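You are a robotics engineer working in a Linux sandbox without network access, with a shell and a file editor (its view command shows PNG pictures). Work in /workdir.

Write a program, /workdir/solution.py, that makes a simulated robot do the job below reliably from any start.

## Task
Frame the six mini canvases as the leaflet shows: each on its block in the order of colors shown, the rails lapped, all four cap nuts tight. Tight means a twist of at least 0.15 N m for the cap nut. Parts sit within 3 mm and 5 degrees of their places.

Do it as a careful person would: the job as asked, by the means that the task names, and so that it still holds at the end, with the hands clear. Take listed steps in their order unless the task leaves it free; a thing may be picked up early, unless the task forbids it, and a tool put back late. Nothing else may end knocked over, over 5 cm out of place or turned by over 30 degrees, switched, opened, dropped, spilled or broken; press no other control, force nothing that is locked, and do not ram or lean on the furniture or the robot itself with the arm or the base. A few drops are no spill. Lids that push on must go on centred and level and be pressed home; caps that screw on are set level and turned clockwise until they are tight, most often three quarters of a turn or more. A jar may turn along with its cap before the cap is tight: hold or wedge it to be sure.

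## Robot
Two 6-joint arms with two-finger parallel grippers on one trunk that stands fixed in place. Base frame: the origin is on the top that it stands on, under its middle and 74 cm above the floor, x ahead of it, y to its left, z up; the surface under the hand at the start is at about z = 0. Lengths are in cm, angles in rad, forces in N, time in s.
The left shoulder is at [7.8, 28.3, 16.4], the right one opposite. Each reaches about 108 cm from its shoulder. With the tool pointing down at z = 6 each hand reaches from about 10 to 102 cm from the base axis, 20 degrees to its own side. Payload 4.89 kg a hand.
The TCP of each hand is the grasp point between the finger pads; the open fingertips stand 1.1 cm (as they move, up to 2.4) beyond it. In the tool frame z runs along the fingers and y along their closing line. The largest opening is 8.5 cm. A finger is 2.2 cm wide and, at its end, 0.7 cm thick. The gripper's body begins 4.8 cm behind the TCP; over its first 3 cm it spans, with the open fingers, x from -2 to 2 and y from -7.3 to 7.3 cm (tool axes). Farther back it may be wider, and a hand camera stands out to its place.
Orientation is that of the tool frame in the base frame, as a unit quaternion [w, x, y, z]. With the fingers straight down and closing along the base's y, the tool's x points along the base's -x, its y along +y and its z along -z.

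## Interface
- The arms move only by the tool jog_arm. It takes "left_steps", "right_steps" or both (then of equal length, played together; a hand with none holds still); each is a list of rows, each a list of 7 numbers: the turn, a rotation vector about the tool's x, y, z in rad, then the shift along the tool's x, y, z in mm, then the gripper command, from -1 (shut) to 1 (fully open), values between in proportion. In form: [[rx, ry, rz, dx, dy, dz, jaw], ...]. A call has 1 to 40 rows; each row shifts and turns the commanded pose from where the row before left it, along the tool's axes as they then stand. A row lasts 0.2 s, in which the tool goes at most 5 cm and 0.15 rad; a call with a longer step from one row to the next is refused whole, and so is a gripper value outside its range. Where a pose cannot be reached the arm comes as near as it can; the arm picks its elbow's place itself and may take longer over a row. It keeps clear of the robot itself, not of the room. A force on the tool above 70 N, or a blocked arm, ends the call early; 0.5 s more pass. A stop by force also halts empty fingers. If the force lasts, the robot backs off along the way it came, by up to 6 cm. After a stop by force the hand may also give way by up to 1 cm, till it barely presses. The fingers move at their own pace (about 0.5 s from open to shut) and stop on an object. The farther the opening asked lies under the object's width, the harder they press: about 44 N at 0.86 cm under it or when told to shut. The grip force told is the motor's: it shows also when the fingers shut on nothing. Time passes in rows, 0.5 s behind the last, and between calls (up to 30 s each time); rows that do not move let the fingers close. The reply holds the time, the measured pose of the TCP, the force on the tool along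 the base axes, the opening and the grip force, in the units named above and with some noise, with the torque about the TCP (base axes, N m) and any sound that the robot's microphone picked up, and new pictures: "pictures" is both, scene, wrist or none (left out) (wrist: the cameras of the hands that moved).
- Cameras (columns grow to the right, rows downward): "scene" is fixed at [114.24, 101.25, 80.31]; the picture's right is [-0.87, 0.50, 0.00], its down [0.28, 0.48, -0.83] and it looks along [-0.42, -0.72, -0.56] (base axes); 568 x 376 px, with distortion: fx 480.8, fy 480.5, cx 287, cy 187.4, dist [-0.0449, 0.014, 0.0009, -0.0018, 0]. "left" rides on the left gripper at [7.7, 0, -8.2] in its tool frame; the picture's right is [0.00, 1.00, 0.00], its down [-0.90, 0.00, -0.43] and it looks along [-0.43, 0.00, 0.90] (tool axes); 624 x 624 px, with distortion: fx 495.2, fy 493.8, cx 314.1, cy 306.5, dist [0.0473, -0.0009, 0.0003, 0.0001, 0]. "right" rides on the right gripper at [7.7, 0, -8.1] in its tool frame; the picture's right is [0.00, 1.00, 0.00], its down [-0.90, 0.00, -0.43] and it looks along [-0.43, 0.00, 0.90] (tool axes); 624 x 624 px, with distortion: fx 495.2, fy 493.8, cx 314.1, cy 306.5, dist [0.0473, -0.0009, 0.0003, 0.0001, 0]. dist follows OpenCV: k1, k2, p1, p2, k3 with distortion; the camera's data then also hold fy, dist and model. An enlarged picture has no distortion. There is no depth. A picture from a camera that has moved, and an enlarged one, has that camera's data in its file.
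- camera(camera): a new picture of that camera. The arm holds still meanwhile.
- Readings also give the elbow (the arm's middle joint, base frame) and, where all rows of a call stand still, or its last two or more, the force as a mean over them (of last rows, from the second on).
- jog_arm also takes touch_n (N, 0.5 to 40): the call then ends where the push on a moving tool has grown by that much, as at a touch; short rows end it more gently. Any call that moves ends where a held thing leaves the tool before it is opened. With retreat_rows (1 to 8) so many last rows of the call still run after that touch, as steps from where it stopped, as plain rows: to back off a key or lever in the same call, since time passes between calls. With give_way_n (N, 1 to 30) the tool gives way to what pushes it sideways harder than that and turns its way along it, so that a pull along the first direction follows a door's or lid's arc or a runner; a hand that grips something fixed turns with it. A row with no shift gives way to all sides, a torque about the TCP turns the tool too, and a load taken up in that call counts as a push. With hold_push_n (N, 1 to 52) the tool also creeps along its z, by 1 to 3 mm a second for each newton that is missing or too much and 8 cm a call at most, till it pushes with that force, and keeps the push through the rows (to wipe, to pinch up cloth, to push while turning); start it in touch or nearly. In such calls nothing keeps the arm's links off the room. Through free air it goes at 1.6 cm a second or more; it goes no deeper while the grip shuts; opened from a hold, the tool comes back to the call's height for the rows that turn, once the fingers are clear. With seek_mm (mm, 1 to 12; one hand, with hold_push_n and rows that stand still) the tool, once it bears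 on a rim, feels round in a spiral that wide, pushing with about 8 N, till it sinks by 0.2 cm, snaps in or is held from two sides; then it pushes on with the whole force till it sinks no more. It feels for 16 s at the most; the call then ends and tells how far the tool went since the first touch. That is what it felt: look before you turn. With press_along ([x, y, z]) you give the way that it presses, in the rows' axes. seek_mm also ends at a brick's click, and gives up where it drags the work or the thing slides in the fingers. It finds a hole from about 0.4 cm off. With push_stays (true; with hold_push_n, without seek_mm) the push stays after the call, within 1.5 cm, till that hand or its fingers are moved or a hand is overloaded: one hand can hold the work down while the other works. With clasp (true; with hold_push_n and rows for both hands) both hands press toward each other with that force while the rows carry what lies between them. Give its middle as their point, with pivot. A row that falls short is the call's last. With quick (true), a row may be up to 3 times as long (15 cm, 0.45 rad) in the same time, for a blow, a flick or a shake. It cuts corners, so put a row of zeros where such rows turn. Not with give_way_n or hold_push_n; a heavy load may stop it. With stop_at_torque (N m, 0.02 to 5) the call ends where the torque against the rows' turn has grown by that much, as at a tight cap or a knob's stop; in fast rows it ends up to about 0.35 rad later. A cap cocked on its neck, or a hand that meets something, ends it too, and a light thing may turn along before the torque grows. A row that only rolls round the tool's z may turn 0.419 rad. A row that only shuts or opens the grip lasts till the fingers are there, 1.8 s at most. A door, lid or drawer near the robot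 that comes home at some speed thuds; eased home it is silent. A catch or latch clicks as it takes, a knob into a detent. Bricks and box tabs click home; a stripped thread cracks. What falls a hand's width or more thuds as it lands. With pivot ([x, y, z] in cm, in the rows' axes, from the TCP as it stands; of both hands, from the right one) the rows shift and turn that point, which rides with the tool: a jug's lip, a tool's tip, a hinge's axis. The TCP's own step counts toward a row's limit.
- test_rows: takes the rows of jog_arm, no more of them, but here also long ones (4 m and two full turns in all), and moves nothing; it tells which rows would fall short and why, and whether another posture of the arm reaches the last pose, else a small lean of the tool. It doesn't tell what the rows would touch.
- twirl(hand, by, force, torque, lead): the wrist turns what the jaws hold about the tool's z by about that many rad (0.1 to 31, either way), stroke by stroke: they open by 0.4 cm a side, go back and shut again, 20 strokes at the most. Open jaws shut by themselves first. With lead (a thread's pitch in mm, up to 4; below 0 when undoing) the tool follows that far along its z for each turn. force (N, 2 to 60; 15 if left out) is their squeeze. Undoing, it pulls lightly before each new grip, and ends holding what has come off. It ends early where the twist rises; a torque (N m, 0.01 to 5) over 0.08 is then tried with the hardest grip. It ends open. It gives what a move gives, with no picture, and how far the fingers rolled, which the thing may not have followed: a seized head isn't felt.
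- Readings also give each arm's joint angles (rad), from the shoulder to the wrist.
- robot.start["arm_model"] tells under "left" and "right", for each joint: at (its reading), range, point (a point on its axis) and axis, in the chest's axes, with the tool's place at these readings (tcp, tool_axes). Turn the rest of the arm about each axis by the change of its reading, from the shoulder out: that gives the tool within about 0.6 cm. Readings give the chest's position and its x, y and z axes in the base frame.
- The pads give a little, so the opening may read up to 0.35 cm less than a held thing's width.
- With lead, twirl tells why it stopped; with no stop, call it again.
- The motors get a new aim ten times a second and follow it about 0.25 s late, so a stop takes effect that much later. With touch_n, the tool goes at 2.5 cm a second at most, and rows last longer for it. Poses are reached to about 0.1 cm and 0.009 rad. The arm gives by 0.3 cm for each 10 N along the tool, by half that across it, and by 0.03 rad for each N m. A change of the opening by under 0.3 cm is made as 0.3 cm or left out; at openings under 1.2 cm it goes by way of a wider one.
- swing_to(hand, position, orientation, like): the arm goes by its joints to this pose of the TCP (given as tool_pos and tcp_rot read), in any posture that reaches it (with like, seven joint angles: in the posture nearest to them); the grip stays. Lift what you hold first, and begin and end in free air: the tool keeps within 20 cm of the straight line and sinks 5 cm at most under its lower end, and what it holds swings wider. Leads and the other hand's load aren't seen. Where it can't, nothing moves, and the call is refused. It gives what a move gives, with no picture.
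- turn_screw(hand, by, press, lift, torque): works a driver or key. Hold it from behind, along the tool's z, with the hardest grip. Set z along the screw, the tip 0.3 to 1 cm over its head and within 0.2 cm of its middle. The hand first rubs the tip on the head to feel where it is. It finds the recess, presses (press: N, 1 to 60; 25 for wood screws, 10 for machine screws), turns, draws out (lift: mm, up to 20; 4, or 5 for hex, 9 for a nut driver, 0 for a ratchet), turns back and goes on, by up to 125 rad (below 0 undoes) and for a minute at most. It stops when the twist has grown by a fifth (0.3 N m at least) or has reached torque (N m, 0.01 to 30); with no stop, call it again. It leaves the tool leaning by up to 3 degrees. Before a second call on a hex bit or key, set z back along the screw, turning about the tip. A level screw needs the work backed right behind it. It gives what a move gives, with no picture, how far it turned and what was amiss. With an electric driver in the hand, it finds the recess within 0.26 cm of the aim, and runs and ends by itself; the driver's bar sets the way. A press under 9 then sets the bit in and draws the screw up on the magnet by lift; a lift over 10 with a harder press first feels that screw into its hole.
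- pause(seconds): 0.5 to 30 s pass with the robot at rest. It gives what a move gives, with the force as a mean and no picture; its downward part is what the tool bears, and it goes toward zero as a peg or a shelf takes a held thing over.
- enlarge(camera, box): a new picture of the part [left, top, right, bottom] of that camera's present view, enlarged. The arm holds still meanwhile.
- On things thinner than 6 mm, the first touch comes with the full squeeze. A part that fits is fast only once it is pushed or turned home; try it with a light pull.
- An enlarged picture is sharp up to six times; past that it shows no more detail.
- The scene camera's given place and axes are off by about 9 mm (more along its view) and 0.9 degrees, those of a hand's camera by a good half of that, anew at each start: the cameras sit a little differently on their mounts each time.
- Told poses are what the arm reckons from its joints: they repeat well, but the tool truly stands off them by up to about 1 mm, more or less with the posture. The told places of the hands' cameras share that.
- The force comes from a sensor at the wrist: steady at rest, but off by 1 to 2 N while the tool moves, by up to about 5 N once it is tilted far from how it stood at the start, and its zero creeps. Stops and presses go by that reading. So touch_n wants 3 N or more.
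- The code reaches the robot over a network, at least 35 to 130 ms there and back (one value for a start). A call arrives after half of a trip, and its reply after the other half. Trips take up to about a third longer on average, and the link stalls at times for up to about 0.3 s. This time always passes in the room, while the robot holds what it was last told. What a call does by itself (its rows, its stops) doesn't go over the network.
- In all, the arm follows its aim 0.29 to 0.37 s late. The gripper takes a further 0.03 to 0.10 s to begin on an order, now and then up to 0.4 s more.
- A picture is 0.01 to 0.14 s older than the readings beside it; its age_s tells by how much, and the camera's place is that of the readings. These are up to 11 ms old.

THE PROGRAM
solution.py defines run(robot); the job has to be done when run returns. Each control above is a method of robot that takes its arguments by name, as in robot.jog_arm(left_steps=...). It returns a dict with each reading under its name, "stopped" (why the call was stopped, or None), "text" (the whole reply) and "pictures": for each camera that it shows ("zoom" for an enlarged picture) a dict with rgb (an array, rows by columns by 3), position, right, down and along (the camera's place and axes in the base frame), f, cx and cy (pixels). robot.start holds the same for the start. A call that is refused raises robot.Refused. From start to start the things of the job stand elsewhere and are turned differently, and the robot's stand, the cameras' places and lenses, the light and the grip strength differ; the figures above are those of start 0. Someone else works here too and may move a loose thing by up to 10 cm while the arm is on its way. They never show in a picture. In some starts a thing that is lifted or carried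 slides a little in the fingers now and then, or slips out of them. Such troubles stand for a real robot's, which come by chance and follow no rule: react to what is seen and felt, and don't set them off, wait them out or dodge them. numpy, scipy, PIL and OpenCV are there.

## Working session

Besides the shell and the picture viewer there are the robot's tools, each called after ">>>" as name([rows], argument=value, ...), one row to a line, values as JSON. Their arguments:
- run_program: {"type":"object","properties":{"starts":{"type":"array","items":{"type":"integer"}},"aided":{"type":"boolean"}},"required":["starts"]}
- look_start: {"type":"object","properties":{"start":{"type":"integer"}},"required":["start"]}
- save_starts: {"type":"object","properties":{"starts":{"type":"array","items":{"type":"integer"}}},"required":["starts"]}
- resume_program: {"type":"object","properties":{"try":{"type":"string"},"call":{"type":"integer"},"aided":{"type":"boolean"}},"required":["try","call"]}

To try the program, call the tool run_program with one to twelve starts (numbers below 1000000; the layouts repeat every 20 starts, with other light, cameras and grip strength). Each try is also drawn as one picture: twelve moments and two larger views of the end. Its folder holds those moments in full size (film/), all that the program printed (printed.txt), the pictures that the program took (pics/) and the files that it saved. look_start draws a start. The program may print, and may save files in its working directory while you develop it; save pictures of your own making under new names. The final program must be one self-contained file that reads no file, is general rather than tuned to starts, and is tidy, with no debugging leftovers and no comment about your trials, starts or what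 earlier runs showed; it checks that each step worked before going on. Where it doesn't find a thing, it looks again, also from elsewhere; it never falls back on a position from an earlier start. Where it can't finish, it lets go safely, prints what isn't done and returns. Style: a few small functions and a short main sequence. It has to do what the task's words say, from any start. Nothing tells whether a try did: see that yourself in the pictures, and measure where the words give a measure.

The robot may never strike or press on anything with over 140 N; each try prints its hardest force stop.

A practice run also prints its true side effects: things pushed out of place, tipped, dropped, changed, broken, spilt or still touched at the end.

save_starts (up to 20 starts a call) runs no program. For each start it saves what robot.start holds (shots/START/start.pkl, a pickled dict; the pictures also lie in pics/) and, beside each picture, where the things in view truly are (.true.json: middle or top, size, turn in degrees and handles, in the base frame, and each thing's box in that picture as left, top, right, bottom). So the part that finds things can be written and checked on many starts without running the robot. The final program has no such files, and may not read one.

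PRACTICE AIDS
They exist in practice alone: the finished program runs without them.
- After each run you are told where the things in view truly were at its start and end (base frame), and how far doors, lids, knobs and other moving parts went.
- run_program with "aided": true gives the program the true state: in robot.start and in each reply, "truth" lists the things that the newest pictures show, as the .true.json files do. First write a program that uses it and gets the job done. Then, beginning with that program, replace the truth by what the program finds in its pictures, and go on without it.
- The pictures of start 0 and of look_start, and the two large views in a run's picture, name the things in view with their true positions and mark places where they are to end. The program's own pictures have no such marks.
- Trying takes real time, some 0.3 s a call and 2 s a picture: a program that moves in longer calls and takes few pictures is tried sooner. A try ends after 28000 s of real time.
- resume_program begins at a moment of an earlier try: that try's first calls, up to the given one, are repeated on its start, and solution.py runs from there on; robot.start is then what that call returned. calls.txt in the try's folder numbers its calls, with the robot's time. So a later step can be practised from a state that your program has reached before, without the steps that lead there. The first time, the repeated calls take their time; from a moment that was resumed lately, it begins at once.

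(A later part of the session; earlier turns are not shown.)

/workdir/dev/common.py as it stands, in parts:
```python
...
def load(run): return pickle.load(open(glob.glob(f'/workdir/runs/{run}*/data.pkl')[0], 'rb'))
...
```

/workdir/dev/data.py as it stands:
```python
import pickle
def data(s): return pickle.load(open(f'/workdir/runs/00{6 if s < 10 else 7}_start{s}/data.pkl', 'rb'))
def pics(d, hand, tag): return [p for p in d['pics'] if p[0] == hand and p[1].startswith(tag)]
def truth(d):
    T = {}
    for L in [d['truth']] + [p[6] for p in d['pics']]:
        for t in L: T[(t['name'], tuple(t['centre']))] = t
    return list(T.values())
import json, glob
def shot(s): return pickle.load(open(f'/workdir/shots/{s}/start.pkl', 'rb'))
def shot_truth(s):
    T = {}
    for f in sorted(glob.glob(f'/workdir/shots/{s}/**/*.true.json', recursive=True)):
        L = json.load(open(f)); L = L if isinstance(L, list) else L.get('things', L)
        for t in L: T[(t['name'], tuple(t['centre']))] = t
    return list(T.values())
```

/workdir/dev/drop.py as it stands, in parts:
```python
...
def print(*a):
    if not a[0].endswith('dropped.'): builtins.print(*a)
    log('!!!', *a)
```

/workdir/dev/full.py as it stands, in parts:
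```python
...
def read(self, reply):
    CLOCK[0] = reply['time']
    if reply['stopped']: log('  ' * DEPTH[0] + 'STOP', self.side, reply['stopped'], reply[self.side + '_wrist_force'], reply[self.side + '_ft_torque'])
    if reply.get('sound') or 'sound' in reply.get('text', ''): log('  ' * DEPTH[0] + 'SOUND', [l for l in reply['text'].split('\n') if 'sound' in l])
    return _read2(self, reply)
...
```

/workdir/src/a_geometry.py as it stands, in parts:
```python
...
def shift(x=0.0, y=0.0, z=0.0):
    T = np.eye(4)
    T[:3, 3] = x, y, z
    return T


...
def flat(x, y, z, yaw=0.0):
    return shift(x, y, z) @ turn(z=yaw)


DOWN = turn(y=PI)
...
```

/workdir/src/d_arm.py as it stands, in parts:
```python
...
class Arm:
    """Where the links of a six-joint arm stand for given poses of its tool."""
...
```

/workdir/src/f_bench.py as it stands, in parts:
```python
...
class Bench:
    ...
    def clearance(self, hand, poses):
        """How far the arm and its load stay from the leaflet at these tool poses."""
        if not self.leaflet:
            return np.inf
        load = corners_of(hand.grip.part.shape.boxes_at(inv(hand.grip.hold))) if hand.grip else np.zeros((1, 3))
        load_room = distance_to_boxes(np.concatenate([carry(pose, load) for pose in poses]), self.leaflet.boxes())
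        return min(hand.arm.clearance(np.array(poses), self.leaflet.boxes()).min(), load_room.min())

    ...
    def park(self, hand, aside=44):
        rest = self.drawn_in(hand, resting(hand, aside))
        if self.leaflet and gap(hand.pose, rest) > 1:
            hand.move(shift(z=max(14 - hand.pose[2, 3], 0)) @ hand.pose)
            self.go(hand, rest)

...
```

```bash
cd /workdir && ls shots | head -30; ls runs/028_start26 runs/028_start26/film; cat dev/devlib.py | head -80
```

```text
0
1
10
11
12
13
14
15
16
17
18
19
2
3
4
5
6
7
8
9
runs/028_start26:
calls.txt
data.pkl
film
film.png
log.txt
pics
printed.txt
solution.py

runs/028_start26/film:
00_0s.png
01_39s.png
02_132s.png
03_216s.png
04_361s.png
05_511s.png
06_833s.png
07_1145s.png
08_1419s.png
09_1715s.png
10_2260s.png
11_2532s.png


import builtins, pickle, time, traceback
np.set_printoptions(precision=3, suppress=True, linewidth=170)
LOG = open('log.txt', 'w')
def log(*a): builtins.print(*a, file=LOG, flush=True)
def ps(T): return f'[{T[0,3]:.2f} {T[1,3]:.2f} {T[2,3]:.2f} | {np.degrees(heading(T)):.2f} z {T[0,2]:.3f} {T[1,2]:.3f} {T[2,2]:.2f}]'
def err(A, B):
    D = inv(B) @ A
    return f'{D[:3,3]} {rotvec(D)}'
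VIEWS = []
_look = Hand.look
def look(self):
    cam = self.robot.camera
    def spy(**k):
        r = cam(**k); VIEWS.append((self.side, TAG[0], None, None, self.opening, r['pictures'][self.side], r.get('truth'))); return r
    class P: camera = staticmethod(spy)
    robot, self.robot = self.robot, P
    try: v = _look(self)
    finally: self.robot = robot
    VIEWS[-1] = (*VIEWS[-1][:2], self.pose[:3, 3].copy(), self.pose[:3, :3].copy(), *VIEWS[-1][4:])
    v.index = len(VIEWS) - 1
    return v
TAG = ['']
Hand.look = look
_read = Hand.read
def read(self, reply):
    self.reply = reply
    return _read(self, reply)
Hand.read = read
def save(**k): pickle.dump(dict(pics=VIEWS, **k), open('data.pkl', 'wb'))
```

```bash
cd /workdir && grep -n "26[0-9]\.\|27[0-9]\.\|28[0-3]\." runs/028_start26/calls.txt | cut -c1-220 | head -50; python3 - <<'E'
import pickle,numpy as np
d=pickle.load(open('/workdir/runs/028_start26/data.pkl','rb'))
for i,p in enumerate(d['pics'][:110]):
    if i>45: print(i,p[0],np.round(p[2],1))
E
```

```text
139:139 261.9 s jog_arm
140:140 263.1 s jog_arm
141:141 264.4 s jog_arm
142:142 265.8 s jog_arm
143:143 266.9 s jog_arm
144:144 267.9 s jog_arm
145:145 270.9 s jog_arm
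146:146 273.4 s jog_arm
147:147 273.5 s camera
148:148 275.3 s jog_arm
149:149 275.4 s camera
150:150 277.3 s jog_arm
151:151 277.4 s camera
152:152 279.1 s jog_arm
153:153 279.2 s camera
154:154 281.9 s jog_arm
155:155 282.9 s jog_arm
723:723 1261.1 s jog_arm
724:724 1263.3 s jog_arm
725:725 1264.5 s jog_arm
726:726 1266.2 s jog_arm
727:727 1270.2 s jog_arm
728:728 1271.5 s jog_arm
729:729 1272.7 s jog_arm
730:730 1274.1 s jog_arm
731:731 1275.8 s jog_arm
732:732 1279.8 s jog_arm
733:733 1280.0 s camera
734:734 1281.7 s jog_arm
735:735 1281.8 s camera
736:736 1283.7 s jog_arm
737:737 1283.8 s camera
1049:1049 2260.3 s twirl
1050:1050 2262.0 s jog_arm
46 left [57.4 43.3  9.3]
47 right [ 43. -12.  32.]
48 right [ 55.  -13.9  32. ]
49 right [ 43.  -29.   31.9]
50 right [ 55.  -31.   32.1]
51 right [45.9 -3.  28.1]
52 right [58. -5. 28.]
53 right [ 46.  -20.   27.9]
54 right [ 58. -22.  28.]
55 right [ 58.1 -38.1  28. ]
56 right [ 46.  -38.   27.9]
57 left [46.   2.9 28. ]
58 left [58.   5.1 28. ]
59 left [46.1 20.  28. ]
60 left [58.1 22.  28. ]
61 left [57.9 38.  28.1]
62 left [46.  38.  27.9]
63 left [45.2 20.2 12.8]
64 left [50.3 20.9  9.1]
65 left [53.   5.2  9. ]
66 left [46.6  8.  14.4]
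67 left [51.2  9.7 10.4]
68 left [44.4 41.  13.4]
69 left [44.5 36.   9.4]
70 right [49.9 -8.  23. ]
71 right [ 62.  -10.   23.1]
72 right [ 49.9 -25.   23. ]
73 right [ 62. -27.  23.]
74 right [ 62.1 -43.   23. ]
75 right [ 50. -43.  23.]
76 left [50.1  8.  23.1]
77 left [62. 10. 23.]
78 left [50.  25.1 23. ]
79 left [62. 27. 23.]
80 left [62. 43. 23.]
81 left [50. 43. 23.]
82 left [41.2 17.4 14. ]
83 left [44.1 20.3  8.9]
84 left [46.5  2.6  9. ]
85 left [40.1  5.3 14.4]
86 left [44.8  7.3 10.4]
87 left [55.4 41.1 13.5]
88 left [55.5 36.   9.4]
89 right [ 43. -12.  32.]
90 right [ 55. -14.  32.]
91 right [ 43. -29.  32.]
92 right [ 55. -31.  32.]
93 right [46. -3. 28.]
94 right [58.1 -5.1 28.1]
95 right [ 45.9 -19.9  27.9]
96 right [ 58. -22.  28.]
97 right [ 58.1 -38.   28. ]
98 right [ 46.  -38.   27.9]
99 left [46.   3.  28.1]
100 left [58.1  5.  28. ]
101 left [46.  20.  27.9]
102 left [58. 22. 28.]
103 left [58. 38. 28.]
104 left [46.  37.9 28. ]
105 left [51.1 26.2 14. ]
106 left [51.  21.7  9.3]
107 left [62.1  1.3  9. ]
108 left [55.7  4.2 14.5]
109 left [60.4  6.  10.4]
```

View /workdir/runs/028_start26/film.png

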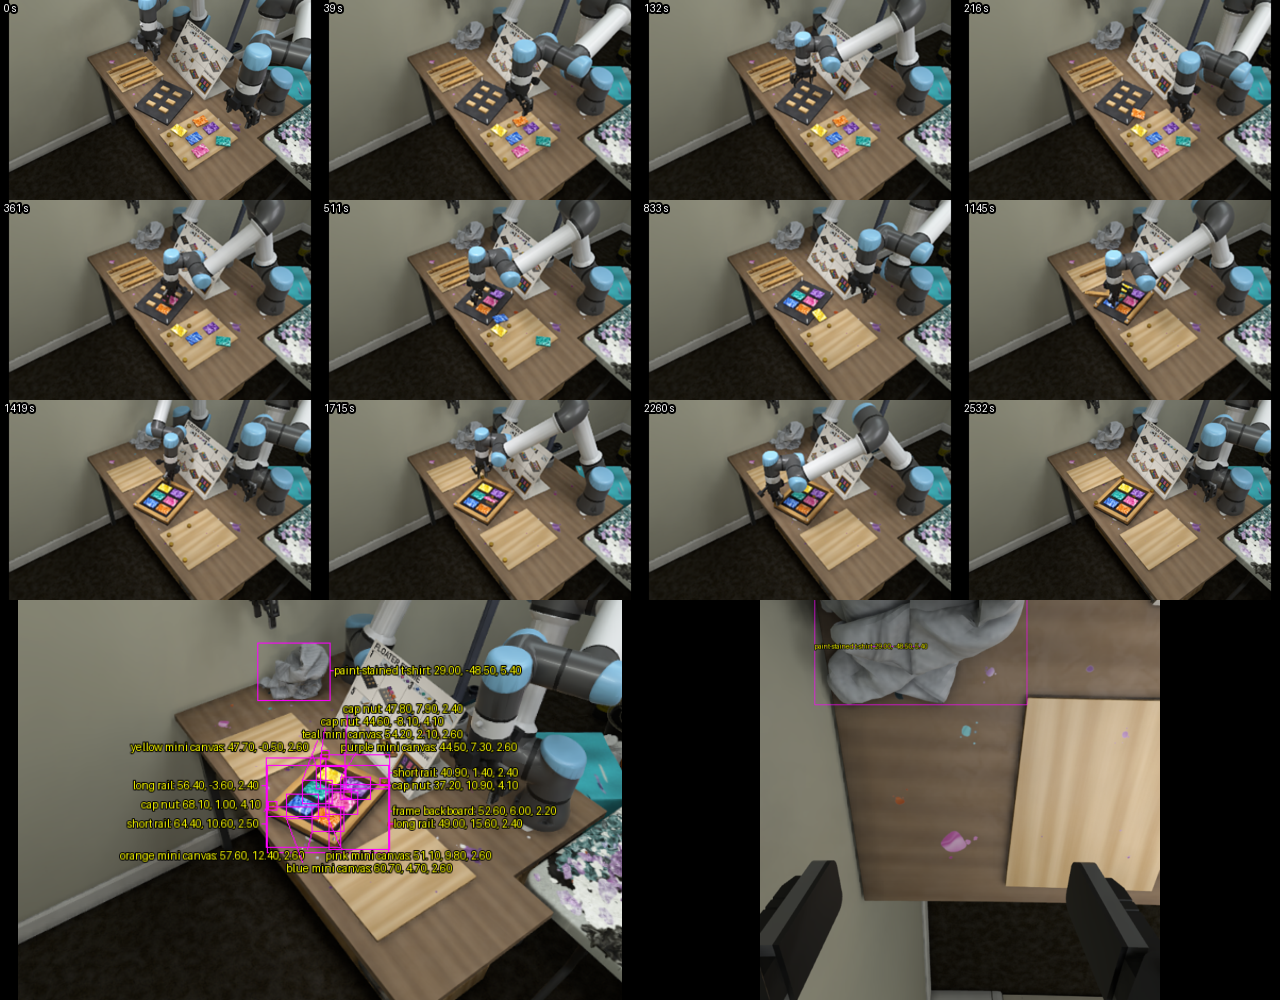

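```bash
cd /workdir && cat dev/t_plan2.py | head -70; cat dev/common.py | head -40; python3 - <<'E'
import pickle,numpy as np,glob
src=''.join(open(f).read() for f in sorted(glob.glob('/workdir/src/[a-z]_*.py')))
exec(src)
st=pickle.load(open('/workdir/shots/6/start.pkl','rb'))
print(st['arm_model']['right'], st['chest position'])
arm=Arm(st['arm_model']['right'],st['chest position'])
wall=[(shift(50,-160,0),np.array([200,100,200]))]
for p in [(55,-31,32),(55,-43,32),(55,-45,32),(55,-47,32),(62,-43,23),(50,-43,23),(58,-38,28),(46,-38,28),(42,-44,32),(42,-40,32)]:
    print(p, -60+arm.clearance(np.array([flat(*p)@DOWN]),wall))
for k in range(20):
    st=pickle.load(open(f'/workdir/shots/{k}/start.pkl','rb'))
    print(k, np.round(Arm(st['arm_model']['right'],st['chest position']).base,1), st['chest position'], st['right_tool_pos'], st['right_elbow'])
E
```

```text
from survey import *
import common, copy
def ps(T): return f'[{T[0,3]:.1f} {T[1,3]:.1f} {T[2,3]:.2f}|{np.degrees(heading(T)):.0f} z {T[0,2]:.2f} {T[1,2]:.2f} {T[2,2]:.2f}]'
def found(s):
    f = f'/tmp/found{s}.pkl'; o = survey(s); S = [CANVAS, LONG_RAIL, SHORT_RAIL, NUT]
    if not os.path.exists(f):
        parts = find_parts(o.zone, riding(o.board.pose, steps_for([None] * 6)), [o.board])
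        pickle.dump([(S.index(p.shape), p.pose, p.score, p.colour) for p in parts], open(f, 'wb'))
    return o, [Thing(NAMES[S[k]], S[k], *r) for k, *r in pickle.load(open(f, 'rb'))]
def ml(bench, goal):
    hand, hold = bench.left, leaflet_hold(bench, goal)
    print('    LEAFLET', ps(bench.leaflet.pose @ inv(LEAFLET_ON_FOOT)), '->', ps(goal @ inv(LEAFLET_ON_FOOT)), hold[0, 3], (bench.leaflet.pose @ hold)[1, 3].round(1), (goal @ hold)[1, 3].round(1)); bench.leaflet = bench.leaflet.at(goal)
common.move_leaflet = ml
V = '-v' in sys.argv
def show(tag, g, goal):
    if V or tag != 'seat' or g.hold[2, 2] > -.99 or g.cost > 2.5: print('   ', tag, g.part.name, g.hand.side, f'{g.cost:.1f}', ps(g.part.pose), 'hold', ps(g.hold), g.opening, 'tool', ps(g.tool), '->', ps(goal @ g.hold), ps(goal) if tag != 'seat' else '')
if __name__ == '__main__':
  for s in [int(a) for a in sys.argv[1:] if a != '-v']:
    class Rb: start = shot(s - 20)
    b = Bench(Rb); o, b.loose = found(s); b.homes = list(b.loose); b.board, b.leaflet, b.leaflet_home = o.board, o.leaflet, o.leaflet.pose
    b.to_do = steps_for(read_plan(o.leaf, o.leaflet)); T = true_parts(o.truth); print(s, 'park', [int(b.drawn_in(h, resting(h, 44))[1, 3]) for h in b.hands], 'places', len(leaflet_places(b))); t0 = time.time(); names = []; hands = ''
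    for h in b.hands:
        middle = b.board.pose[:3, 3] + [0, 0, 2]
        make_room(b, h, [aimed(middle + [dx, dy, 0], distance, yaw) for dx, dy, distance, yaw in ((-2, -7, 32, 0), (0, 0, 21, -1.4), (0, 0, 30, -1.4), (-2, 7, 32, 0), (0, 0, 30, 1.4), (0, 0, 21, 1.4))])
    print('    --')
    while b.to_do:
        step = b.to_do[0]; seat = b.board.pose @ step.pose; parts = parts_for(b, step)
        try: move = prepare_move(b, parts, lambda g: seat_goals(g, seat))
        except Setback as e: print('    SETBACK', step.name, e); b.to_do.pop(0); continue
        if move:
            g, goal = move; show('seat', g, goal); b.loose.remove(g.part); b.to_do.remove(step); b.seated.append(step); hands += g.hand.side[0]
            if step.shape is CANVAS: names.append(min(T, key=lambda t: gap(t.pose, g.part.pose)).name + f'{np.degrees(np.arctan2(*g.part.colour[:2])):.0f}')
        else:
            part = parts[0]; spots = free_spots(part, b.homes, b.others(part))
            move = prepare_move(b, [part], lambda g: resting_goals(g, spots))
            if not move: print('    STUCK', step.name, len(spots)); break
            g, goal = move; show('stage', g, goal); b.loose.remove(part)
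            b.loose.append(part.at(flat(*goal[:2, 3], carry(goal, part.shape.points)[:, 2].min() + part.shape.size[2] / 2, heading(goal))))
    print('   ', hands, *names, f'{time.time() - t0:.0f}s')
import sys, glob, time, os
sys.path.insert(0, '/workdir/dev')
from data import *; from mont import mont
exec(compile(''.join(open(f).read() for f in sorted(glob.glob('/workdir/src/[a-y]_*.py'))), 'sol', 'exec'))
np.set_printoptions(precision=3, suppress=True, linewidth=170)
def mkview(p, cam):
    T = shift(*p[2]); T[:3, :3] = p[3]
    return View(p[5], cam, T, p[4])
def draw(view, things, scale=1.0, fingers=False, others=()):
    im = cv2.resize(np.clip(view.image, 0, 255).astype(np.uint8)[..., ::-1], None, fx=scale, fy=scale, interpolation=cv2.INTER_CUBIC)
    for t in things:
        pts, n, o = visible_edges(view, t.shape, t.pose, boxes_of(others))
        for u, k in zip((view.project(carry(t.pose, pts)) + .5) * scale - .5, o):
            cv2.circle(im, tuple(np.round(u * 16).astype(int).tolist()), 12, (0, 255, 0) if k else (255, 0, 255), -1, cv2.LINE_AA, 4)
        u = view.project(t.pose[:3, 3]) * scale
        if np.abs(u).max() < 3000: cv2.putText(im, f'{t.name} {t.score:.2f}', tuple(u.astype(int).tolist()), 0, .4, (255, 255, 255), 1)
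    if fingers:
        for T, h in view.fingers:
            P = carry(T, np.array(list(product((-1, 1), repeat=3))) * (h - .1))
            cv2.polylines(im, [cv2.convexHull((view.project(P) * scale).astype(np.int32))], True, (0, 200, 255), 1)
    return im
def load(run): return pickle.load(open(glob.glob(f'/workdir/runs/{run}*/data.pkl')[0], 'rb'))
def camera_of(t, r):
    c = Camera(); c.offset = nudged(np.eye(4), np.r_[t, r]); return c
def crop(view, things, centre, half, scale, **k):
    im = draw(view, things, scale, **k); u = (view.project(np.array(centre, float)) * scale).astype(int); h = int(half * scale)
    im = cv2.copyMakeBorder(im, h, h, h, h, cv2.BORDER_CONSTANT)
    u = np.clip(u, 0, im.shape[0] - 2 * h)
    return im[u[1]:u[1] + 2 * h, u[0]:u[0] + 2 * h]
{'at': [0.56793, 0.20822, 0.0, 1.46852, 1.67866, 1.5694, 0.57177], 'range': [[-2.96706, 2.96706], [-1.65806, 1.95477], [0.0, 0.0], [0.03491, 2.86234], [-1.15192, 4.76475], [-2.96706, 2.96706], [-3.05433, 3.05433]], 'point': [[6.0, -42.0, 0.0], [-1.42, -30.37, 0.0], [-1.42, -30.37, 0.0], [13.03, -36.69, 41.59], [45.89, -15.72, 37.44], [39.06, -5.01, 37.44], [47.5, 0.39, 27.46]], 'axis': [[0.0, 0.0, 1.0], [-0.5378, 0.8431, 0.0], [0.0, 0.0, 0.0], [-0.5378, 0.8431, 0.0], [0.5378, -0.8431, 0.0], [-0.8431, -0.5378, -0.002], [0.001, 0.0022, -1.0]], 'slides': [False, False, False, False, False, False, False], 'tcp': [47.51, 0.42, 13.26], 'tool_axes': [[-1.0, 0.0038, -0.001], [0.0038, 1.0, 0.0022], [0.001, 0.0022, -1.0]]} [-0.01, 0.0, 16.39]
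(55, -31, 32) [-47.39373442]
(55, -43, 32) [-56.41589475]
(55, -45, 32) [-57.87392433]
(55, -47, 32) [-59.32721458]
(62, -43, 23) [-56.91245421]
(50, -43, 23) [-55.94884738]
(58, -38, 28) [-52.86966082]
(46, -38, 28) [-52.15917979]
(42, -44, 32) [-55.48814103]
(42, -40, 32) [-53.04098001]
0 [  6.  -42.   16.4] [-0.01, -0.01, 16.41] [54.89, -11.29, 26.59] [13.11, -38.9, 58.2]
1 [  6.  -42.   16.4] [-0.01, -0.01, 16.39] [55.13, -10.51, 26.34] [13.61, -38.61, 58.13]
2 [  6.  -42.   16.4] [-0.03, -0.01, 16.4] [55.14, -10.64, 26.57] [13.51, -38.6, 58.1]
3 [  6.  -42.   16.4] [0.02, 0.0, 16.41] [55.88, -4.49, 30.47] [16.51, -36.5, 57.22]
4 [  6.  -42.   16.4] [-0.0, -0.0, 16.39] [55.9, -4.79, 33.7] [16.3, -36.61, 57.3]
5 [  6.  -42.   16.4] [-0.01, -0.01, 16.4] [55.35, -9.35, 33.42] [13.59, -38.4, 58.1]
6 [  6.  -42.   16.4] [-0.01, 0.0, 16.39] [47.53, 0.42, 29.66] [13.0, -36.71, 58.01]
7 [  6.  -42.   16.4] [-0.0, 0.0, 16.39] [55.09, -10.46, 28.51] [13.3, -38.71, 58.09]
8 [  6.  -42.   16.4] [-0.01, 0.01, 16.41] [55.74, -6.48, 25.16] [16.11, -36.98, 57.4]
9 [  6.  -42.   16.4] [0.03, 0.01, 16.4] [65.35, -28.21, 27.16] [16.67, -41.18, 57.51]
10 [  6.  -42.   16.4] [-0.01, -0.0, 16.4] [55.18, -10.02, 24.41] [14.3, -38.29, 57.9]
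11 [  6.  -42.   16.4] [0.03, 0.0, 16.4] [54.84, -11.68, 29.83] [12.41, -39.21, 58.31]
12 [  6.  -42.   16.4] [-0.0, -0.02, 16.4] [55.15, -10.23, 33.44] [13.09, -38.71, 58.19]
13 [  6.  -42.   16.4] [0.02, -0.0, 16.38] [47.39, -3.03, 28.95] [11.2, -38.21, 58.41]
14 [  6.  -42.   16.4] [-0.01, 0.01, 16.41] [62.35, -7.88, 26.87] [20.51, -36.1, 55.91]
15 [  6.  -42.   16.4] [0.01, -0.01, 16.38] [55.72, -6.52, 25.95] [15.92, -37.1, 57.42]
16 [  6.  -42.   16.4] [0.01, -0.0, 16.41] [54.86, -11.76, 33.55] [12.1, -39.2, 58.4]
17 [  6.  -42.   16.4] [-0.01, 0.01, 16.41] [58.38, -14.42, 30.6] [14.1, -39.1, 58.0]
18 [  6.  -42.   16.4] [0.01, 0.0, 16.41] [47.42, -2.55, 28.83] [11.5, -37.98, 58.4]
19 [  6.  -42.   16.4] [0.0, -0.0, 16.4] [47.41, -2.16, 28.13] [11.79, -37.81, 58.3]
```

```bash
cd /workdir && python3 - <<'E'
import pickle,numpy as np,glob,json
for k in range(20):
    st=pickle.load(open(f'/workdir/shots/{k}/start.pkl','rb'))
    p=st['pictures']['scene']
    tj=json.load(open(glob.glob(f'/workdir/shots/{k}/pics/*scene.true.json')[0]))
    things=tj if isinstance(tj,list) else tj.get('things',tj)
    if k==0: print(str(tj)[:900])
    def g(n): return [np.round(t.get('middle',t.get('top'))[:2],0).tolist() for t in things if n in t['name']]
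    print(k, np.round(p['position'],1), np.round(np.degrees(np.arctan2(p['along'][1],p['along'][0])),1), g('shirt'), g('backboard'), g('rail'))
E
```

```text
{'time_s': 0.0, 'things': [{'name': 'frame backboard', 'centre': [56.8, 1.0, 2.2], 'size': [27.4, 22.6, 4.3], 'yaw': -174.0, 'tilt': 0, 'foot_top_z': [0.0, 4.3], 'box': [229, 164, 349, 240]}, {'name': 'long rail', 'centre': [59.2, -36.6, 1.9], 'size': [27.4, 2.2, 2.0], 'yaw': -176.0, 'tilt': 0, 'foot_top_z': [0.9, 2.9], 'box': [190, 135, 263, 162]}, {'name': 'short rail', 'centre': [59.8, -30.7, 1.9], 'size': [22.6, 2.2, 2.0], 'yaw': -176.0, 'tilt': 0, 'foot_top_z': [0.9, 2.9], 'box': [201, 142, 263, 166]}, {'name': 'long rail', 'centre': [58.4, -25.0, 1.9], 'size': [27.4, 2.2, 2.0], 'yaw': -176.0, 'tilt': 0, 'foot_top_z': [0.9, 2.9], 'box': [206, 148, 281, 177]}, {'name': 'short rail', 'centre': [59.0, -19.2, 1.9], 'size': [22.6, 2.2, 2.0], 'yaw': -176.0, 'tilt': 0, 'foot_top_z': [0.9, 2.9], 'box': [218, 156, 282, 182]}, {'name': 'purple mini canvas', 'centre': [49.5, 31.0, 1.5], 'size'Traceback (most recent call last):
  File "<stdin>", line 9, in <module>
  File "<stdin>", line 8, in g
TypeError: 'NoneType' object is not subscriptable
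```

```bash
cd /workdir && python3 - <<'E'
import pickle,numpy as np,glob,json
for k in range(20):
    st=pickle.load(open(f'/workdir/shots/{k}/start.pkl','rb'))
    p=st['pictures']['scene']
    tj=json.load(open(glob.glob(f'/workdir/shots/{k}/pics/*scene.true.json')[0]))
    things=tj['things']
    def g(n): return [np.round(t['centre'][:2],0).tolist() for t in things if n in t['name']]
    ys=[t['centre'][1] for t in things if any(n in t['name'] for n in('rail','canvas','nut'))]
    print(k, np.round(p['position'],1), np.round(np.degrees(np.arctan2(p['along'][1],p['along'][0])),1), g('shirt'), g('backboard'), min(ys),max(ys))
E
```

```text
0 [114.2 101.2  80.3] -120.0 [] [[57.0, 1.0]] -36.6 41.4
1 [97.8 49.4 83.1] -135.7 [] [[50.0, 1.0]] -37.6 39.5
2 [100.4   6.3 136.8] -171.9 [] [[58.0, 0.0]] -40.0 39.5
3 [95.6 55.4 80.6] -128.0 [] [[48.0, 4.0]] -39.3 39.5
4 [126.1  90.8  82.7] -131.0 [] [[50.0, 0.0]] -37.2 40.7
5 [87.7 65.8 75.4] -115.3 [] [[54.0, -4.0]] -39.0 41.0
6 [116.9  74.8 107.9] -133.4 [] [[53.0, 6.0]] -33.4 45.4
7 [147.8  68.9  90.1] -146.0 [] [[66.0, 4.0]] -34.7 46.3
8 [95.1 62.6 71.3] -125.3 [] [[56.0, -0.0]] -39.2 41.9
9 [118.   60.5 111. ] -133.8 [] [[59.0, 1.0]] -39.7 39.7
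10 [95.5 69.4 61.4] -124.1 [] [[55.0, 1.0]] -38.8 39.7
11 [108.8  83.9  97.2] -124.3 [] [[57.0, 0.0]] -39.7 39.5
12 [94.5 67.2 70.8] -124.3 [] [[51.0, 1.0]] -38.3 40.1
13 [117.1 103.5  83.5] -122.8 [] [[55.0, 5.0]] -34.9 46.8
14 [102.1  66.9  61.7] -127.8 [] [[55.0, -0.0]] -37.4 41.4
15 [120.2  89.9  85.2] -128.2 [] [[50.0, 1.0]] -39.9 41.5
16 [81.1 63.4 85.5] -114.7 [] [[49.0, -0.0]] -39.6 40.6
17 [86.1 51.  92. ] -124.7 [] [[50.0, -1.0]] -38.6 39.5
18 [80.9 76.  75. ] -113.0 [] [[55.0, 4.0]] -33.5 46.4
19 [125.1  68.8 110. ] -138.1 [] [[47.0, 3.0]] -39.2 41.7
```

```bash
cd /workdir && python3 - <<'E'
import sys; sys.path.insert(0,'/workdir/dev'); from sub import sub
sub('f', '((0, 0, 28), (4, 5, 23), (-3, 9, 32))', '((0, 0, 28), (4, -5, 24), (-3, 2, 33))')
sub('f', 'def park(self, hand, aside=44):', 'def park(self, hand, aside=40):')
E
cat runs/028_start60/printed.txt; grep -n "DROP\|!!!\|> install\|SOUND" runs/028_start60/log.txt | cut -c1-170
```

```text
At the canvas on block 1: the fingers met something beside the canvas.
At the long rail 1: the backboard is not where it was.
At the long rail 1: the backboard is not where it was.
At the long rail 1: the long rail does not go in.
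At the long rail 1: the backboard is not where it was.
At the long rail 1: the long rail does not go in.
Could not assemble: the long rail 1 could not be put in.
Not done: long rail 1, long rail 2, short rail 1, short rail 2, cap nut 1, cap nut 2, cap nut 3, cap nut 4.
9:90s > install (<canvas on block 1 [7.00 4.20 2.57 | 90.00 z 0.000 0.000 1.00] 0.00>)
17:!!! At the canvas on block 1: the fingers met something beside the canvas.
30:DROP at [7.08 4.27 6.59 | -89.95 z 0.001 -0.002 1.00]
31:!!! At the canvas on block 1: dropped.
58:296s > install (<canvas on block 2 [0.00 4.20 2.57 | 90.00 z 0.000 0.000 1.00] 0.00>)
67:DROP at [0.43 7.78 6.61 | 89.16 z 0.004 -0.005 1.00]
68:!!! At the canvas on block 2: dropped.
95:409s > install (<canvas on block 3 [-7.00 4.20 2.57 | 90.00 z 0.000 0.000 1.00] 0.00>)
104:DROP at [-7.07 4.24 6.61 | 89.87 z 0.004 0.004 1.00]
105:!!! At the canvas on block 3: dropped.
132:520s > install (<canvas on block 4 [7.00 -4.20 2.57 | 90.00 z 0.000 0.000 1.00] 0.00>)
140:DROP at [6.39 3.34 6.99 | 87.49 z 0.001 -0.012 1.00]
141:!!! At the canvas on block 4: dropped.
167:628s > install (<canvas on block 5 [0.00 -4.20 2.57 | 90.00 z 0.000 0.000 1.00] 0.00>)
176:DROP at [-0.70 9.18 7.05 | -67.84 z -0.001 0.006 1.00]
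177:!!! At the canvas on block 5: dropped.
204:742s > install (<canvas on block 6 [-7.00 -4.20 2.57 | 90.00 z 0.000 0.000 1.00] 0.00>)
213:DROP at [-7.13 -4.17 6.60 | 89.53 z 0.001 0.001 1.00]
214:!!! At the canvas on block 6: dropped.
241:854s > install (<long rail 1 [0.00 10.20 2.40 | 0.00 z 0.000 0.000 1.00] 0.00>)
250:DROP at [-0.09 10.10 6.41 | 0.09 z -0.002 -0.002 1.00]
251:!!! At the long rail 1: dropped.
267:!!! At the long rail 1: the backboard is not where it was.
286:!!! At the long rail 1: the backboard is not where it was.
321:!!! At the long rail 1: the long rail does not go in.
340:!!! At the long rail 1: the backboard is not where it was.
375:!!! At the long rail 1: the long rail does not go in.
376:!!! Could not assemble: the long rail 1 could not be put in.
385:!!! Not done: long rail 1, long rail 2, short rail 1, short rail 2, cap nut 1, cap nut 2, cap nut 3, cap nut 4.
```

```bash
cd /workdir && sed -n '241,325p' runs/028_start60/log.txt | cut -c1-230; sed -n 9,20p runs/028_start60/log.txt | cut -c1-330
```

```text
854s > install (<long rail 1 [0.00 10.20 2.40 | 0.00 z 0.000 0.000 1.00] 0.00>)
  best_move () = (<grip right c0.5 o3.3 <long rail [58.32 -24.91 1.90 | 3.68 z 0.000 0.000 1.00] 0.84> hold [-6.60 0.00 2.42 | 180.00 z 0.000 0.000 -1.00]> [55.61 11.22 2.40 | 6.33 z 0.000 -0.000 1.00])
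  open 3.30 -> 3.31 F 0.1
  locate (<long rail [58.32 -24.91 1.90 | 3.68 z 0.000 0.000 1.00] 0.84> (v154 v155)) = <long rail [58.33 -24.95 1.93 | 3.67 z 0.000 -0.000 1.00] 0.84>
  settle 3s [ 0.017 -0.031 -0.   ] [0.004 0.002 0.002]
  feel False [51.79 -25.27 4.36 | -176.45 z 0.002 0.006 -1.00] off [0.047 0.099 0.01 ] F [1.0, 0.7, 0.0] w 3.31
  865s > lift ()
    open 1.30 -> 2.21 F 27.6
  867s > lower ()
DROP at [-0.09 10.10 6.41 | 0.09 z -0.002 -0.002 1.00]
!!! At the long rail 1: dropped.
  871s > empty_hands ()
    open 3.31 -> 3.31 F 0.0
  875s > survey ()
    find_backboard () = <backboard [59.48 -1.08 -0.00 | -83.86 z -0.000 -0.000 1.00] 0.40>
    find_parts () = (<long rail [59.08 -36.49 1.83 | 3.67 z -0.000 0.000 1.00] 0.84> <short rail [58.94 -19.06 1.86 | 3.65 z 0.000 0.000 1.00] 0.87> <short rail [59.68 -30.63 1.88 | 3.68 z -0.000 0.000 1.00] 0.83> <cap nut [65.91 
  best_move () = (<grip right c0.5 o3.3 <long rail [59.08 -36.49 1.83 | 3.67 z -0.000 0.000 1.00] 0.84> hold [-6.60 0.00 2.42 | 180.00 z 0.000 0.000 -1.00]> [69.62 0.01 2.40 | 96.14 z -0.000 -0.000 1.00])
  open 3.30 -> 3.31 F 0.0
  locate (<long rail [59.08 -36.49 1.83 | 3.67 z -0.000 0.000 1.00] 0.84> (v168 v169)) = <long rail [59.07 -36.53 1.92 | 3.66 z -0.000 -0.000 1.00] 0.81>
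  settle 3s [-0.007 -0.03   0.026] [0.006 0.002 0.002]
  feel False [52.49 -36.95 4.37 | -176.10 z 0.002 0.004 -1.00] off [0.003 0.    0.026] F [0.9, -0.5, 0.5] w 3.31
  940s > lift ()
    open 1.30 -> 2.21 F 27.6
  942s > lower ()
    fit (<long rail [66.25 -0.41 6.88 | 96.09 z -0.004 0.007 1.00] 0.00> (v170)) = <long rail [66.20 -0.25 6.96 | 95.97 z -0.007 0.010 1.00] 0.91>
    fit (<frame [59.48 -1.08 -0.00 | -83.86 z -0.000 -0.000 1.00] 0.00> (v170)) = <frame [58.64 -1.06 -0.00 | -83.91 z -0.000 -0.000 1.00] 0.33>
!!! At the long rail 1: the backboard is not where it was.
  946s > empty_hands ()
    946s > set_down ()
      STOP right stopped in row 19 (right hand): the force on the tool changed by as much as was asked; the commanded pose now lies on the row's line, as far along as the tool got [0.5, 0.6, 1.1] [-0.03, 0.3, -0.01]
      feel True [52.20 -37.02 4.36 | -175.76 z 0.004 0.010 -1.00] off [-0.114 -0.004  0.481] F [0.5, 0.6, 1.1] w 2.21
      open 2.70 -> 2.71 F 0.1
  958s > survey ()
    find_backboard () = <backboard [55.98 9.34 0.00 | -173.68 z 0.000 -0.000 1.00] 0.40>
    find_parts () = (<long rail [56.14 0.11 4.44 | -173.78 z -0.007 0.162 0.99] 0.85> <long rail [58.76 -36.49 1.82 | 3.95 z 0.000 0.000 1.00] 0.85> <short rail [59.70 -30.65 1.84 | 3.65 z -0.000 -0.000 1.00] 0.82> <short rail [58
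  best_move () = (<grip right c0.8 o3.3 <long rail [56.14 0.11 4.44 | -173.78 z -0.007 0.162 0.99] 0.85> hold [6.60 -0.00 2.42 | -0.00 z -0.000 0.000 -1.00]> [57.11 -0.79 2.40 | -173.68 z 0.000 -0.000 1.00])
  open 3.30 -> 3.36 F 0.0
  locate (<long rail [56.14 0.11 4.44 | -173.78 z -0.007 0.162 0.99] 0.85> (v183 v184)) = <long rail [56.22 0.14 4.15 | -173.74 z -0.007 0.162 0.99] 0.90>
  settle 3s [0.017 0.037 0.005] [-0.001  0.004 -0.003]
  feel False [49.60 -0.18 6.59 | -173.60 z 0.009 -0.165 -0.99] off [-0.04   0.002 -0.019] F [0.8, 1.2, 1.0] w 3.36
  1026s > lift ()
    open 1.30 -> 2.21 F 33.1
  1029s > lower ()
    fit (<long rail [56.71 2.64 7.02 | -173.69 z 0.000 -0.001 1.00] 0.00> (v185)) = <long rail [56.72 2.72 7.05 | -173.77 z -0.011 -0.006 1.00] 0.93>
    fit (<frame [55.98 9.34 0.00 | -173.68 z 0.000 -0.000 1.00] 0.00> (v185)) = <frame [56.01 8.07 -0.00 | -173.70 z 0.000 -0.000 1.00] 0.45>
!!! At the long rail 1: the backboard is not where it was.
  1030s > empty_hands ()
    1030s > set_down ()
      STOP right stopped in row 19 (right hand): the force on the tool changed by as much as was asked; the commanded pose now lies on the row's line, as far along as the tool got [0.0, 1.3, 0.1] [-0.11, 0.09, 0.02]
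      feel True [49.55 -0.12 6.61 | -173.72 z 0.009 -0.167 -0.99] off [-0.071  0.108  0.361] F [0.0, 1.3, 0.1] w 2.21
      open 2.70 -> 2.71 F 0.0
  1041s > survey ()
    find_backboard () = <backboard [59.57 -1.19 -0.00 | 96.36 z 0.000 -0.000 1.00] 0.37>
    find_parts () = (<long rail [58.75 -36.49 1.94 | 4.00 z 0.000 -0.000 1.00] 0.80> <short rail [58.94 -19.09 1.88 | 3.71 z 0.000 -0.000 1.00] 0.85> <short rail [59.66 -30.65 1.96 | 3.77 z 0.000 0.000 1.00] 0.84> <long rail [56.1
  best_move () = (<grip left c0.8 o3.3 <long rail [56.16 0.18 4.14 | 6.26 z -0.021 0.170 0.99] 0.83> hold [-6.60 0.00 2.42 | 180.00 z 0.000 0.000 -1.00]> [49.43 -2.32 2.40 | -83.64 z 0.000 -0.000 1.00])
  open 3.30 -> 3.31 F 0.0
  locate (<long rail [56.16 0.18 4.14 | 6.26 z -0.021 0.170 0.99] 0.83> (v198 v199)) = <long rail [56.27 0.16 4.08 | 6.23 z -0.021 0.170 0.99] 0.90>
  settle 6s [ 0.029 -0.057  0.016] [-0.002 -0.     0.008]
  feel False [49.69 -0.16 6.41 | -173.66 z 0.021 -0.166 -0.99] off [ 0.028 -0.012 -0.041] F [0.6, -0.7, 1.2] w 3.31
  1109s > lift ()
    open 1.30 -> 2.21 F 33.1
  1112s > lower ()
    fit (<long rail [52.94 -1.96 6.98 | -83.45 z -0.000 -0.002 1.00] 0.00> (v200)) = <long rail [52.92 -2.01 7.16 | -83.46 z 0.012 0.006 1.00] 0.90>
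    fit (<frame [59.57 -1.19 -0.00 | 96.36 z 0.000 -0.000 1.00] 0.00> (v200)) = <frame [60.29 -1.12 -0.00 | 96.17 z 0.000 -0.000 1.00] 0.47>
    fit (<backboard [60.29 -1.12 -0.00 | 96.17 z 0.000 -0.000 1.00] 0.37> (v200)) = <backboard [60.34 -1.12 0.00 | 96.13 z 0.000 -0.000 1.00] 0.16>
    settle 6s [0.05  0.031 0.034] [-0.003  0.002 -0.003]
    STOP left stopped in row 6 (left hand): the force on the tool changed by as much as was asked; the commanded pose now lies on the row's line, as far along as the tool got [1.0, -0.7, 1.2] [0.13, 0.16, -0.02]
    feel True [49.59 4.35 6.64 | 96.32 z 0.020 0.001 -1.00] off [ 0.05  -0.04   0.624] F [1.0, -0.7, 1.2] w 2.21
    fit (<long rail [53.71 -1.78 7.09 | -83.78 z -0.003 0.001 1.00] 0.00> (v201)) = <long rail [53.70 -1.76 7.00 | -83.87 z -0.013 -0.005 1.00] 0.86>
    fit (<frame [60.34 -1.12 0.00 | 96.13 z 0.000 -0.000 1.00] 0.00> (v201)) = <frame [60.31 -1.11 -0.00 | 96.17 z 0.000 -0.000 1.00] 0.47>
    fit (<backboard [60.31 -1.11 -0.00 | 96.17 z 0.000 -0.000 1.00] 0.16> (v201)) = <backboard [60.22 -1.12 -0.00 | 96.17 z 0.000 -0.000 1.00] 0.15>
    settle 6s [0.014 0.037 0.059] [ 0.007 -0.003  0.001]
    STOP left stopped in row 6 (left hand): the force on the tool changed by as much as was asked; the commanded pose now lies on the row's line, as far along as the tool got [0.8, -0.8, 2.0] [0.15, 0.07, -0.01]
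    feel True [49.40 4.28 6.64 | 96.32 z 0.002 -0.004 -1.00] off [-0.01  -0.1    0.569] F [0.8, -0.8, 2.0] w 2.21
    fit (<long rail [53.62 -1.89 7.00 | -83.87 z -0.002 0.001 1.00] 0.00> (v202)) = <long rail [53.62 -1.86 7.05 | -83.78 z 0.002 0.005 1.00] 0.89>
    fit (<frame [60.22 -1.12 -0.00 | 96.17 z 0.000 -0.000 1.00] 0.00> (v202)) = <frame [60.29 -1.09 -0.00 | 96.15 z 0.000 0.000 1.00] 0.47>
    fit (<backboard [60.29 -1.09 -0.00 | 96.15 z 0.000 0.000 1.00] 0.15> (v202)) = <backboard [60.24 -1.09 -0.00 | 96.19 z 0.000 0.000 1.00] 0.15>
    settle 6s [-0.02  -0.041  0.002] [ 0.001  0.002 -0.006]
    STOP left stopped in row 6 (left hand): the force on the tool changed by as much as was asked; the commanded pose now lies on the row's line, as far along as the tool got [1.1, -1.1, 1.6] [0.17, 0.11, -0.01]
    feel True [49.43 4.27 6.65 | 96.49 z 0.013 0.002 -1.00] off [ 0.04  -0.02   0.612] F [1.1, -1.1, 1.6] w 2.21
!!! At the long rail 1: the long rail does not go in.
  1148s > empty_hands ()
    1148s > set_down ()
      STOP left stopped in row 19 (left hand): the force on the tool changed by as much as was asked; the commanded pose now lies on the row's line, as far along as the tool got [1.3, 0.1, 2.2] [0.07, 0.09, 0.04]
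      feel True [49.72 -0.07 6.41 | -173.79 z 0.017 -0.157 -0.99] off [0.016 0.076 0.496] F [1.3, 0.1, 2.2] w 2.21
90s > install (<canvas on block 1 [7.00 4.20 2.57 | 90.00 z 0.000 0.000 1.00] 0.00>)
  best_move () = (<grip left c0.5 o6.1 <canvas [49.59 22.53 1.38 | -179.80 z 0.000 0.000 1.00] 0.84> hold [0.00 -0.00 1.81 | -0.00 z -0.000 0.000 -1.00]> [63.37 5.91 2.57 | 96.24 z 0.000 0.000 1.00])
  open 6.10 -> 6.12 F 0.1
  locate (<canvas [49.59 22.53 1.38 | -179.80 z 0.000 0.000 1.00] 0.84> (v26 v27)) = <canvas [49.56 22.48 1.45 | 179.63 z 0.000 -0.000 1.00] 0.86>
  settle 2s [-0.035  0.014  0.032] [ 0.002  0.002 -0.001]
  STOP left stopped in row 7 (left hand): the force on the tool changed by as much as was asked; the commanded pose now lies on the row's line, as far along as the tool got [-0.2, -0.6, 1.6] [0.1, -0.06, 0.0]
  feel True [49.59 22.46 4.01 | 179.77 z -0.002 0.002 -1.00] off [ 0.025 -0.016  0.752] F [-0.2, -0.6, 1.6] w 6.16
  open 6.10 -> 6.12 F 0.1
!!! At the canvas on block 1: the fingers met something beside the canvas.
  133s > empty_hands ()
  133s > survey ()
    find_backboard () = <backboard [56.82 1.06 -0.00 | 6.10 z 0.000 0.000 1.00] 0.83>
```

```bash
cd /workdir && cat dev/t_v.py; grep -n "DROP\|!!!\|> install\|SOUND" runs/028_start23/log.txt | cut -c1-170 | tail -42
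```

```text
from common import *
def ps(T): return f'[{T[0,3]:.2f} {T[1,3]:.2f} {T[2,3]:.2f}|{np.degrees(heading(T)):.2f} {T[2,2]:.2f}]'
def opened(run):
    d = load(run); cams = {}
    for h, (o, c) in d['cams'].items(): cams[h] = Camera(); cams[h].offset, cams[h].cast = o, c
    return d, lambda i: mkview(d['pics'][i], cams[d['pics'][i][0]])
if __name__ == '__main__':
    d, V = opened('023_start47'); steps = steps_for([None] * 6)
    last = max(max(f[4]) for f in d['fits']); views = [V(i) for i in range(last + 1, last + 13)]
    b = find_backboard(views, steps[:10], 1.5); print(ps(b.pose), b.score)
    t = Thing('f', frame_shape(steps[:10]), b.pose)
    vs = sorted(views, key=lambda v: -len(visible_edges(v, t.shape, t.pose, [])[0]))
    for v in vs[:6]:
        r = fit(t, [v], (0.1, 0.1, 0.1, 0.002, 0.002, 0.003), tries=0); print(len(visible_edges(v, t.shape, t.pose, [])[0]), ps(r.pose), r.score)
    mont([draw(v, [t], 1.0) for v in vs[:2]], 'v.png', 2)
55:!!! At the canvas on block 2: dropped.
82:336s > install (<canvas on block 3 [-7.00 4.20 2.57 | 90.00 z 0.000 0.000 1.00] 0.00>)
91:DROP at [-6.93 4.32 6.61 | -90.29 z -0.004 -0.004 1.00]
92:!!! At the canvas on block 3: dropped.
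119:448s > install (<canvas on block 4 [7.00 -4.20 2.57 | 90.00 z 0.000 0.000 1.00] 0.00>)
128:DROP at [6.95 -4.18 6.56 | -89.92 z -0.006 0.000 1.00]
129:!!! At the canvas on block 4: dropped.
158:612s > install (<canvas on block 5 [0.00 -4.20 2.57 | 90.00 z 0.000 0.000 1.00] 0.00>)
167:DROP at [-0.02 -4.02 6.53 | -90.36 z -0.004 0.006 1.00]
168:!!! At the canvas on block 5: dropped.
194:719s > install (<canvas on block 6 [-7.00 -4.20 2.57 | 90.00 z 0.000 0.000 1.00] 0.00>)
203:DROP at [-3.28 -4.74 6.80 | -90.61 z -0.004 0.000 1.00]
204:!!! At the canvas on block 6: dropped.
232:890s > install (<long rail 1 [0.00 10.20 2.40 | 0.00 z 0.000 0.000 1.00] 0.00>)
241:DROP at [-10.69 6.12 6.82 | 154.73 z 0.011 0.006 1.00]
242:!!! At the long rail 1: dropped.
270:1008s > install (<long rail 2 [0.00 -10.20 2.40 | 0.00 z 0.000 0.000 1.00] 0.00>)
279:DROP at [-6.50 -10.21 6.73 | 18.09 z 0.005 0.001 1.00]
280:!!! At the long rail 2: dropped.
324:1167s > install (<short rail 1 [12.60 0.00 2.40 | 90.00 z 0.000 0.000 1.00] 0.00>)
333:DROP at [5.34 -0.85 6.74 | 92.15 z 0.004 -0.006 1.00]
334:!!! At the short rail 1: dropped.
378:1312s > install (<short rail 2 [-12.60 0.00 2.40 | 90.00 z 0.000 0.000 1.00] 0.00>)
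384:!!! At the short rail 2: the short rail is not where it was.
399:DROP at [-12.57 0.04 6.32 | -90.31 z -0.004 -0.002 1.00]
400:!!! At the short rail 2: dropped.
411:!!! At the short rail 2: the short rail is not where it was.
440:1664s > install (<cap nut 1 [-12.60 -10.20 4.10 | 0.00 z 0.000 0.000 1.00] 0.00>)
449:DROP at [-12.62 -10.18 8.08 | -134.78 z -0.001 0.000 1.00]
450:!!! At the cap nut 1: dropped.
487:1932s > install (<cap nut 2 [-12.60 10.20 4.10 | 0.00 z 0.000 0.000 1.00] 0.00>)
496:DROP at [-3.84 3.59 8.11 | -123.34 z -0.001 0.001 1.00]
497:!!! At the cap nut 2: dropped.
550:2239s > install (<cap nut 3 [12.60 -10.20 4.10 | 0.00 z 0.000 0.000 1.00] 0.00>)
555:!!! At the cap nut 3: the fingers find no hold on the cap nut.
564:!!! At the cap nut 3: the fingers find no hold on the cap nut.
583:!!! At the cap nut 3: the fingers met something beside the cap nut.
592:!!! At the cap nut 3: the fingers find no hold on the cap nut.
606:!!! At the cap nut 3: the fingers met something beside the cap nut.
616:!!! At the cap nut 3: the cap nut is not where it was.
617:!!! Could not assemble: the cap nut 3 could not be put in.
622:!!! Not done: cap nut 3, cap nut 4.
```

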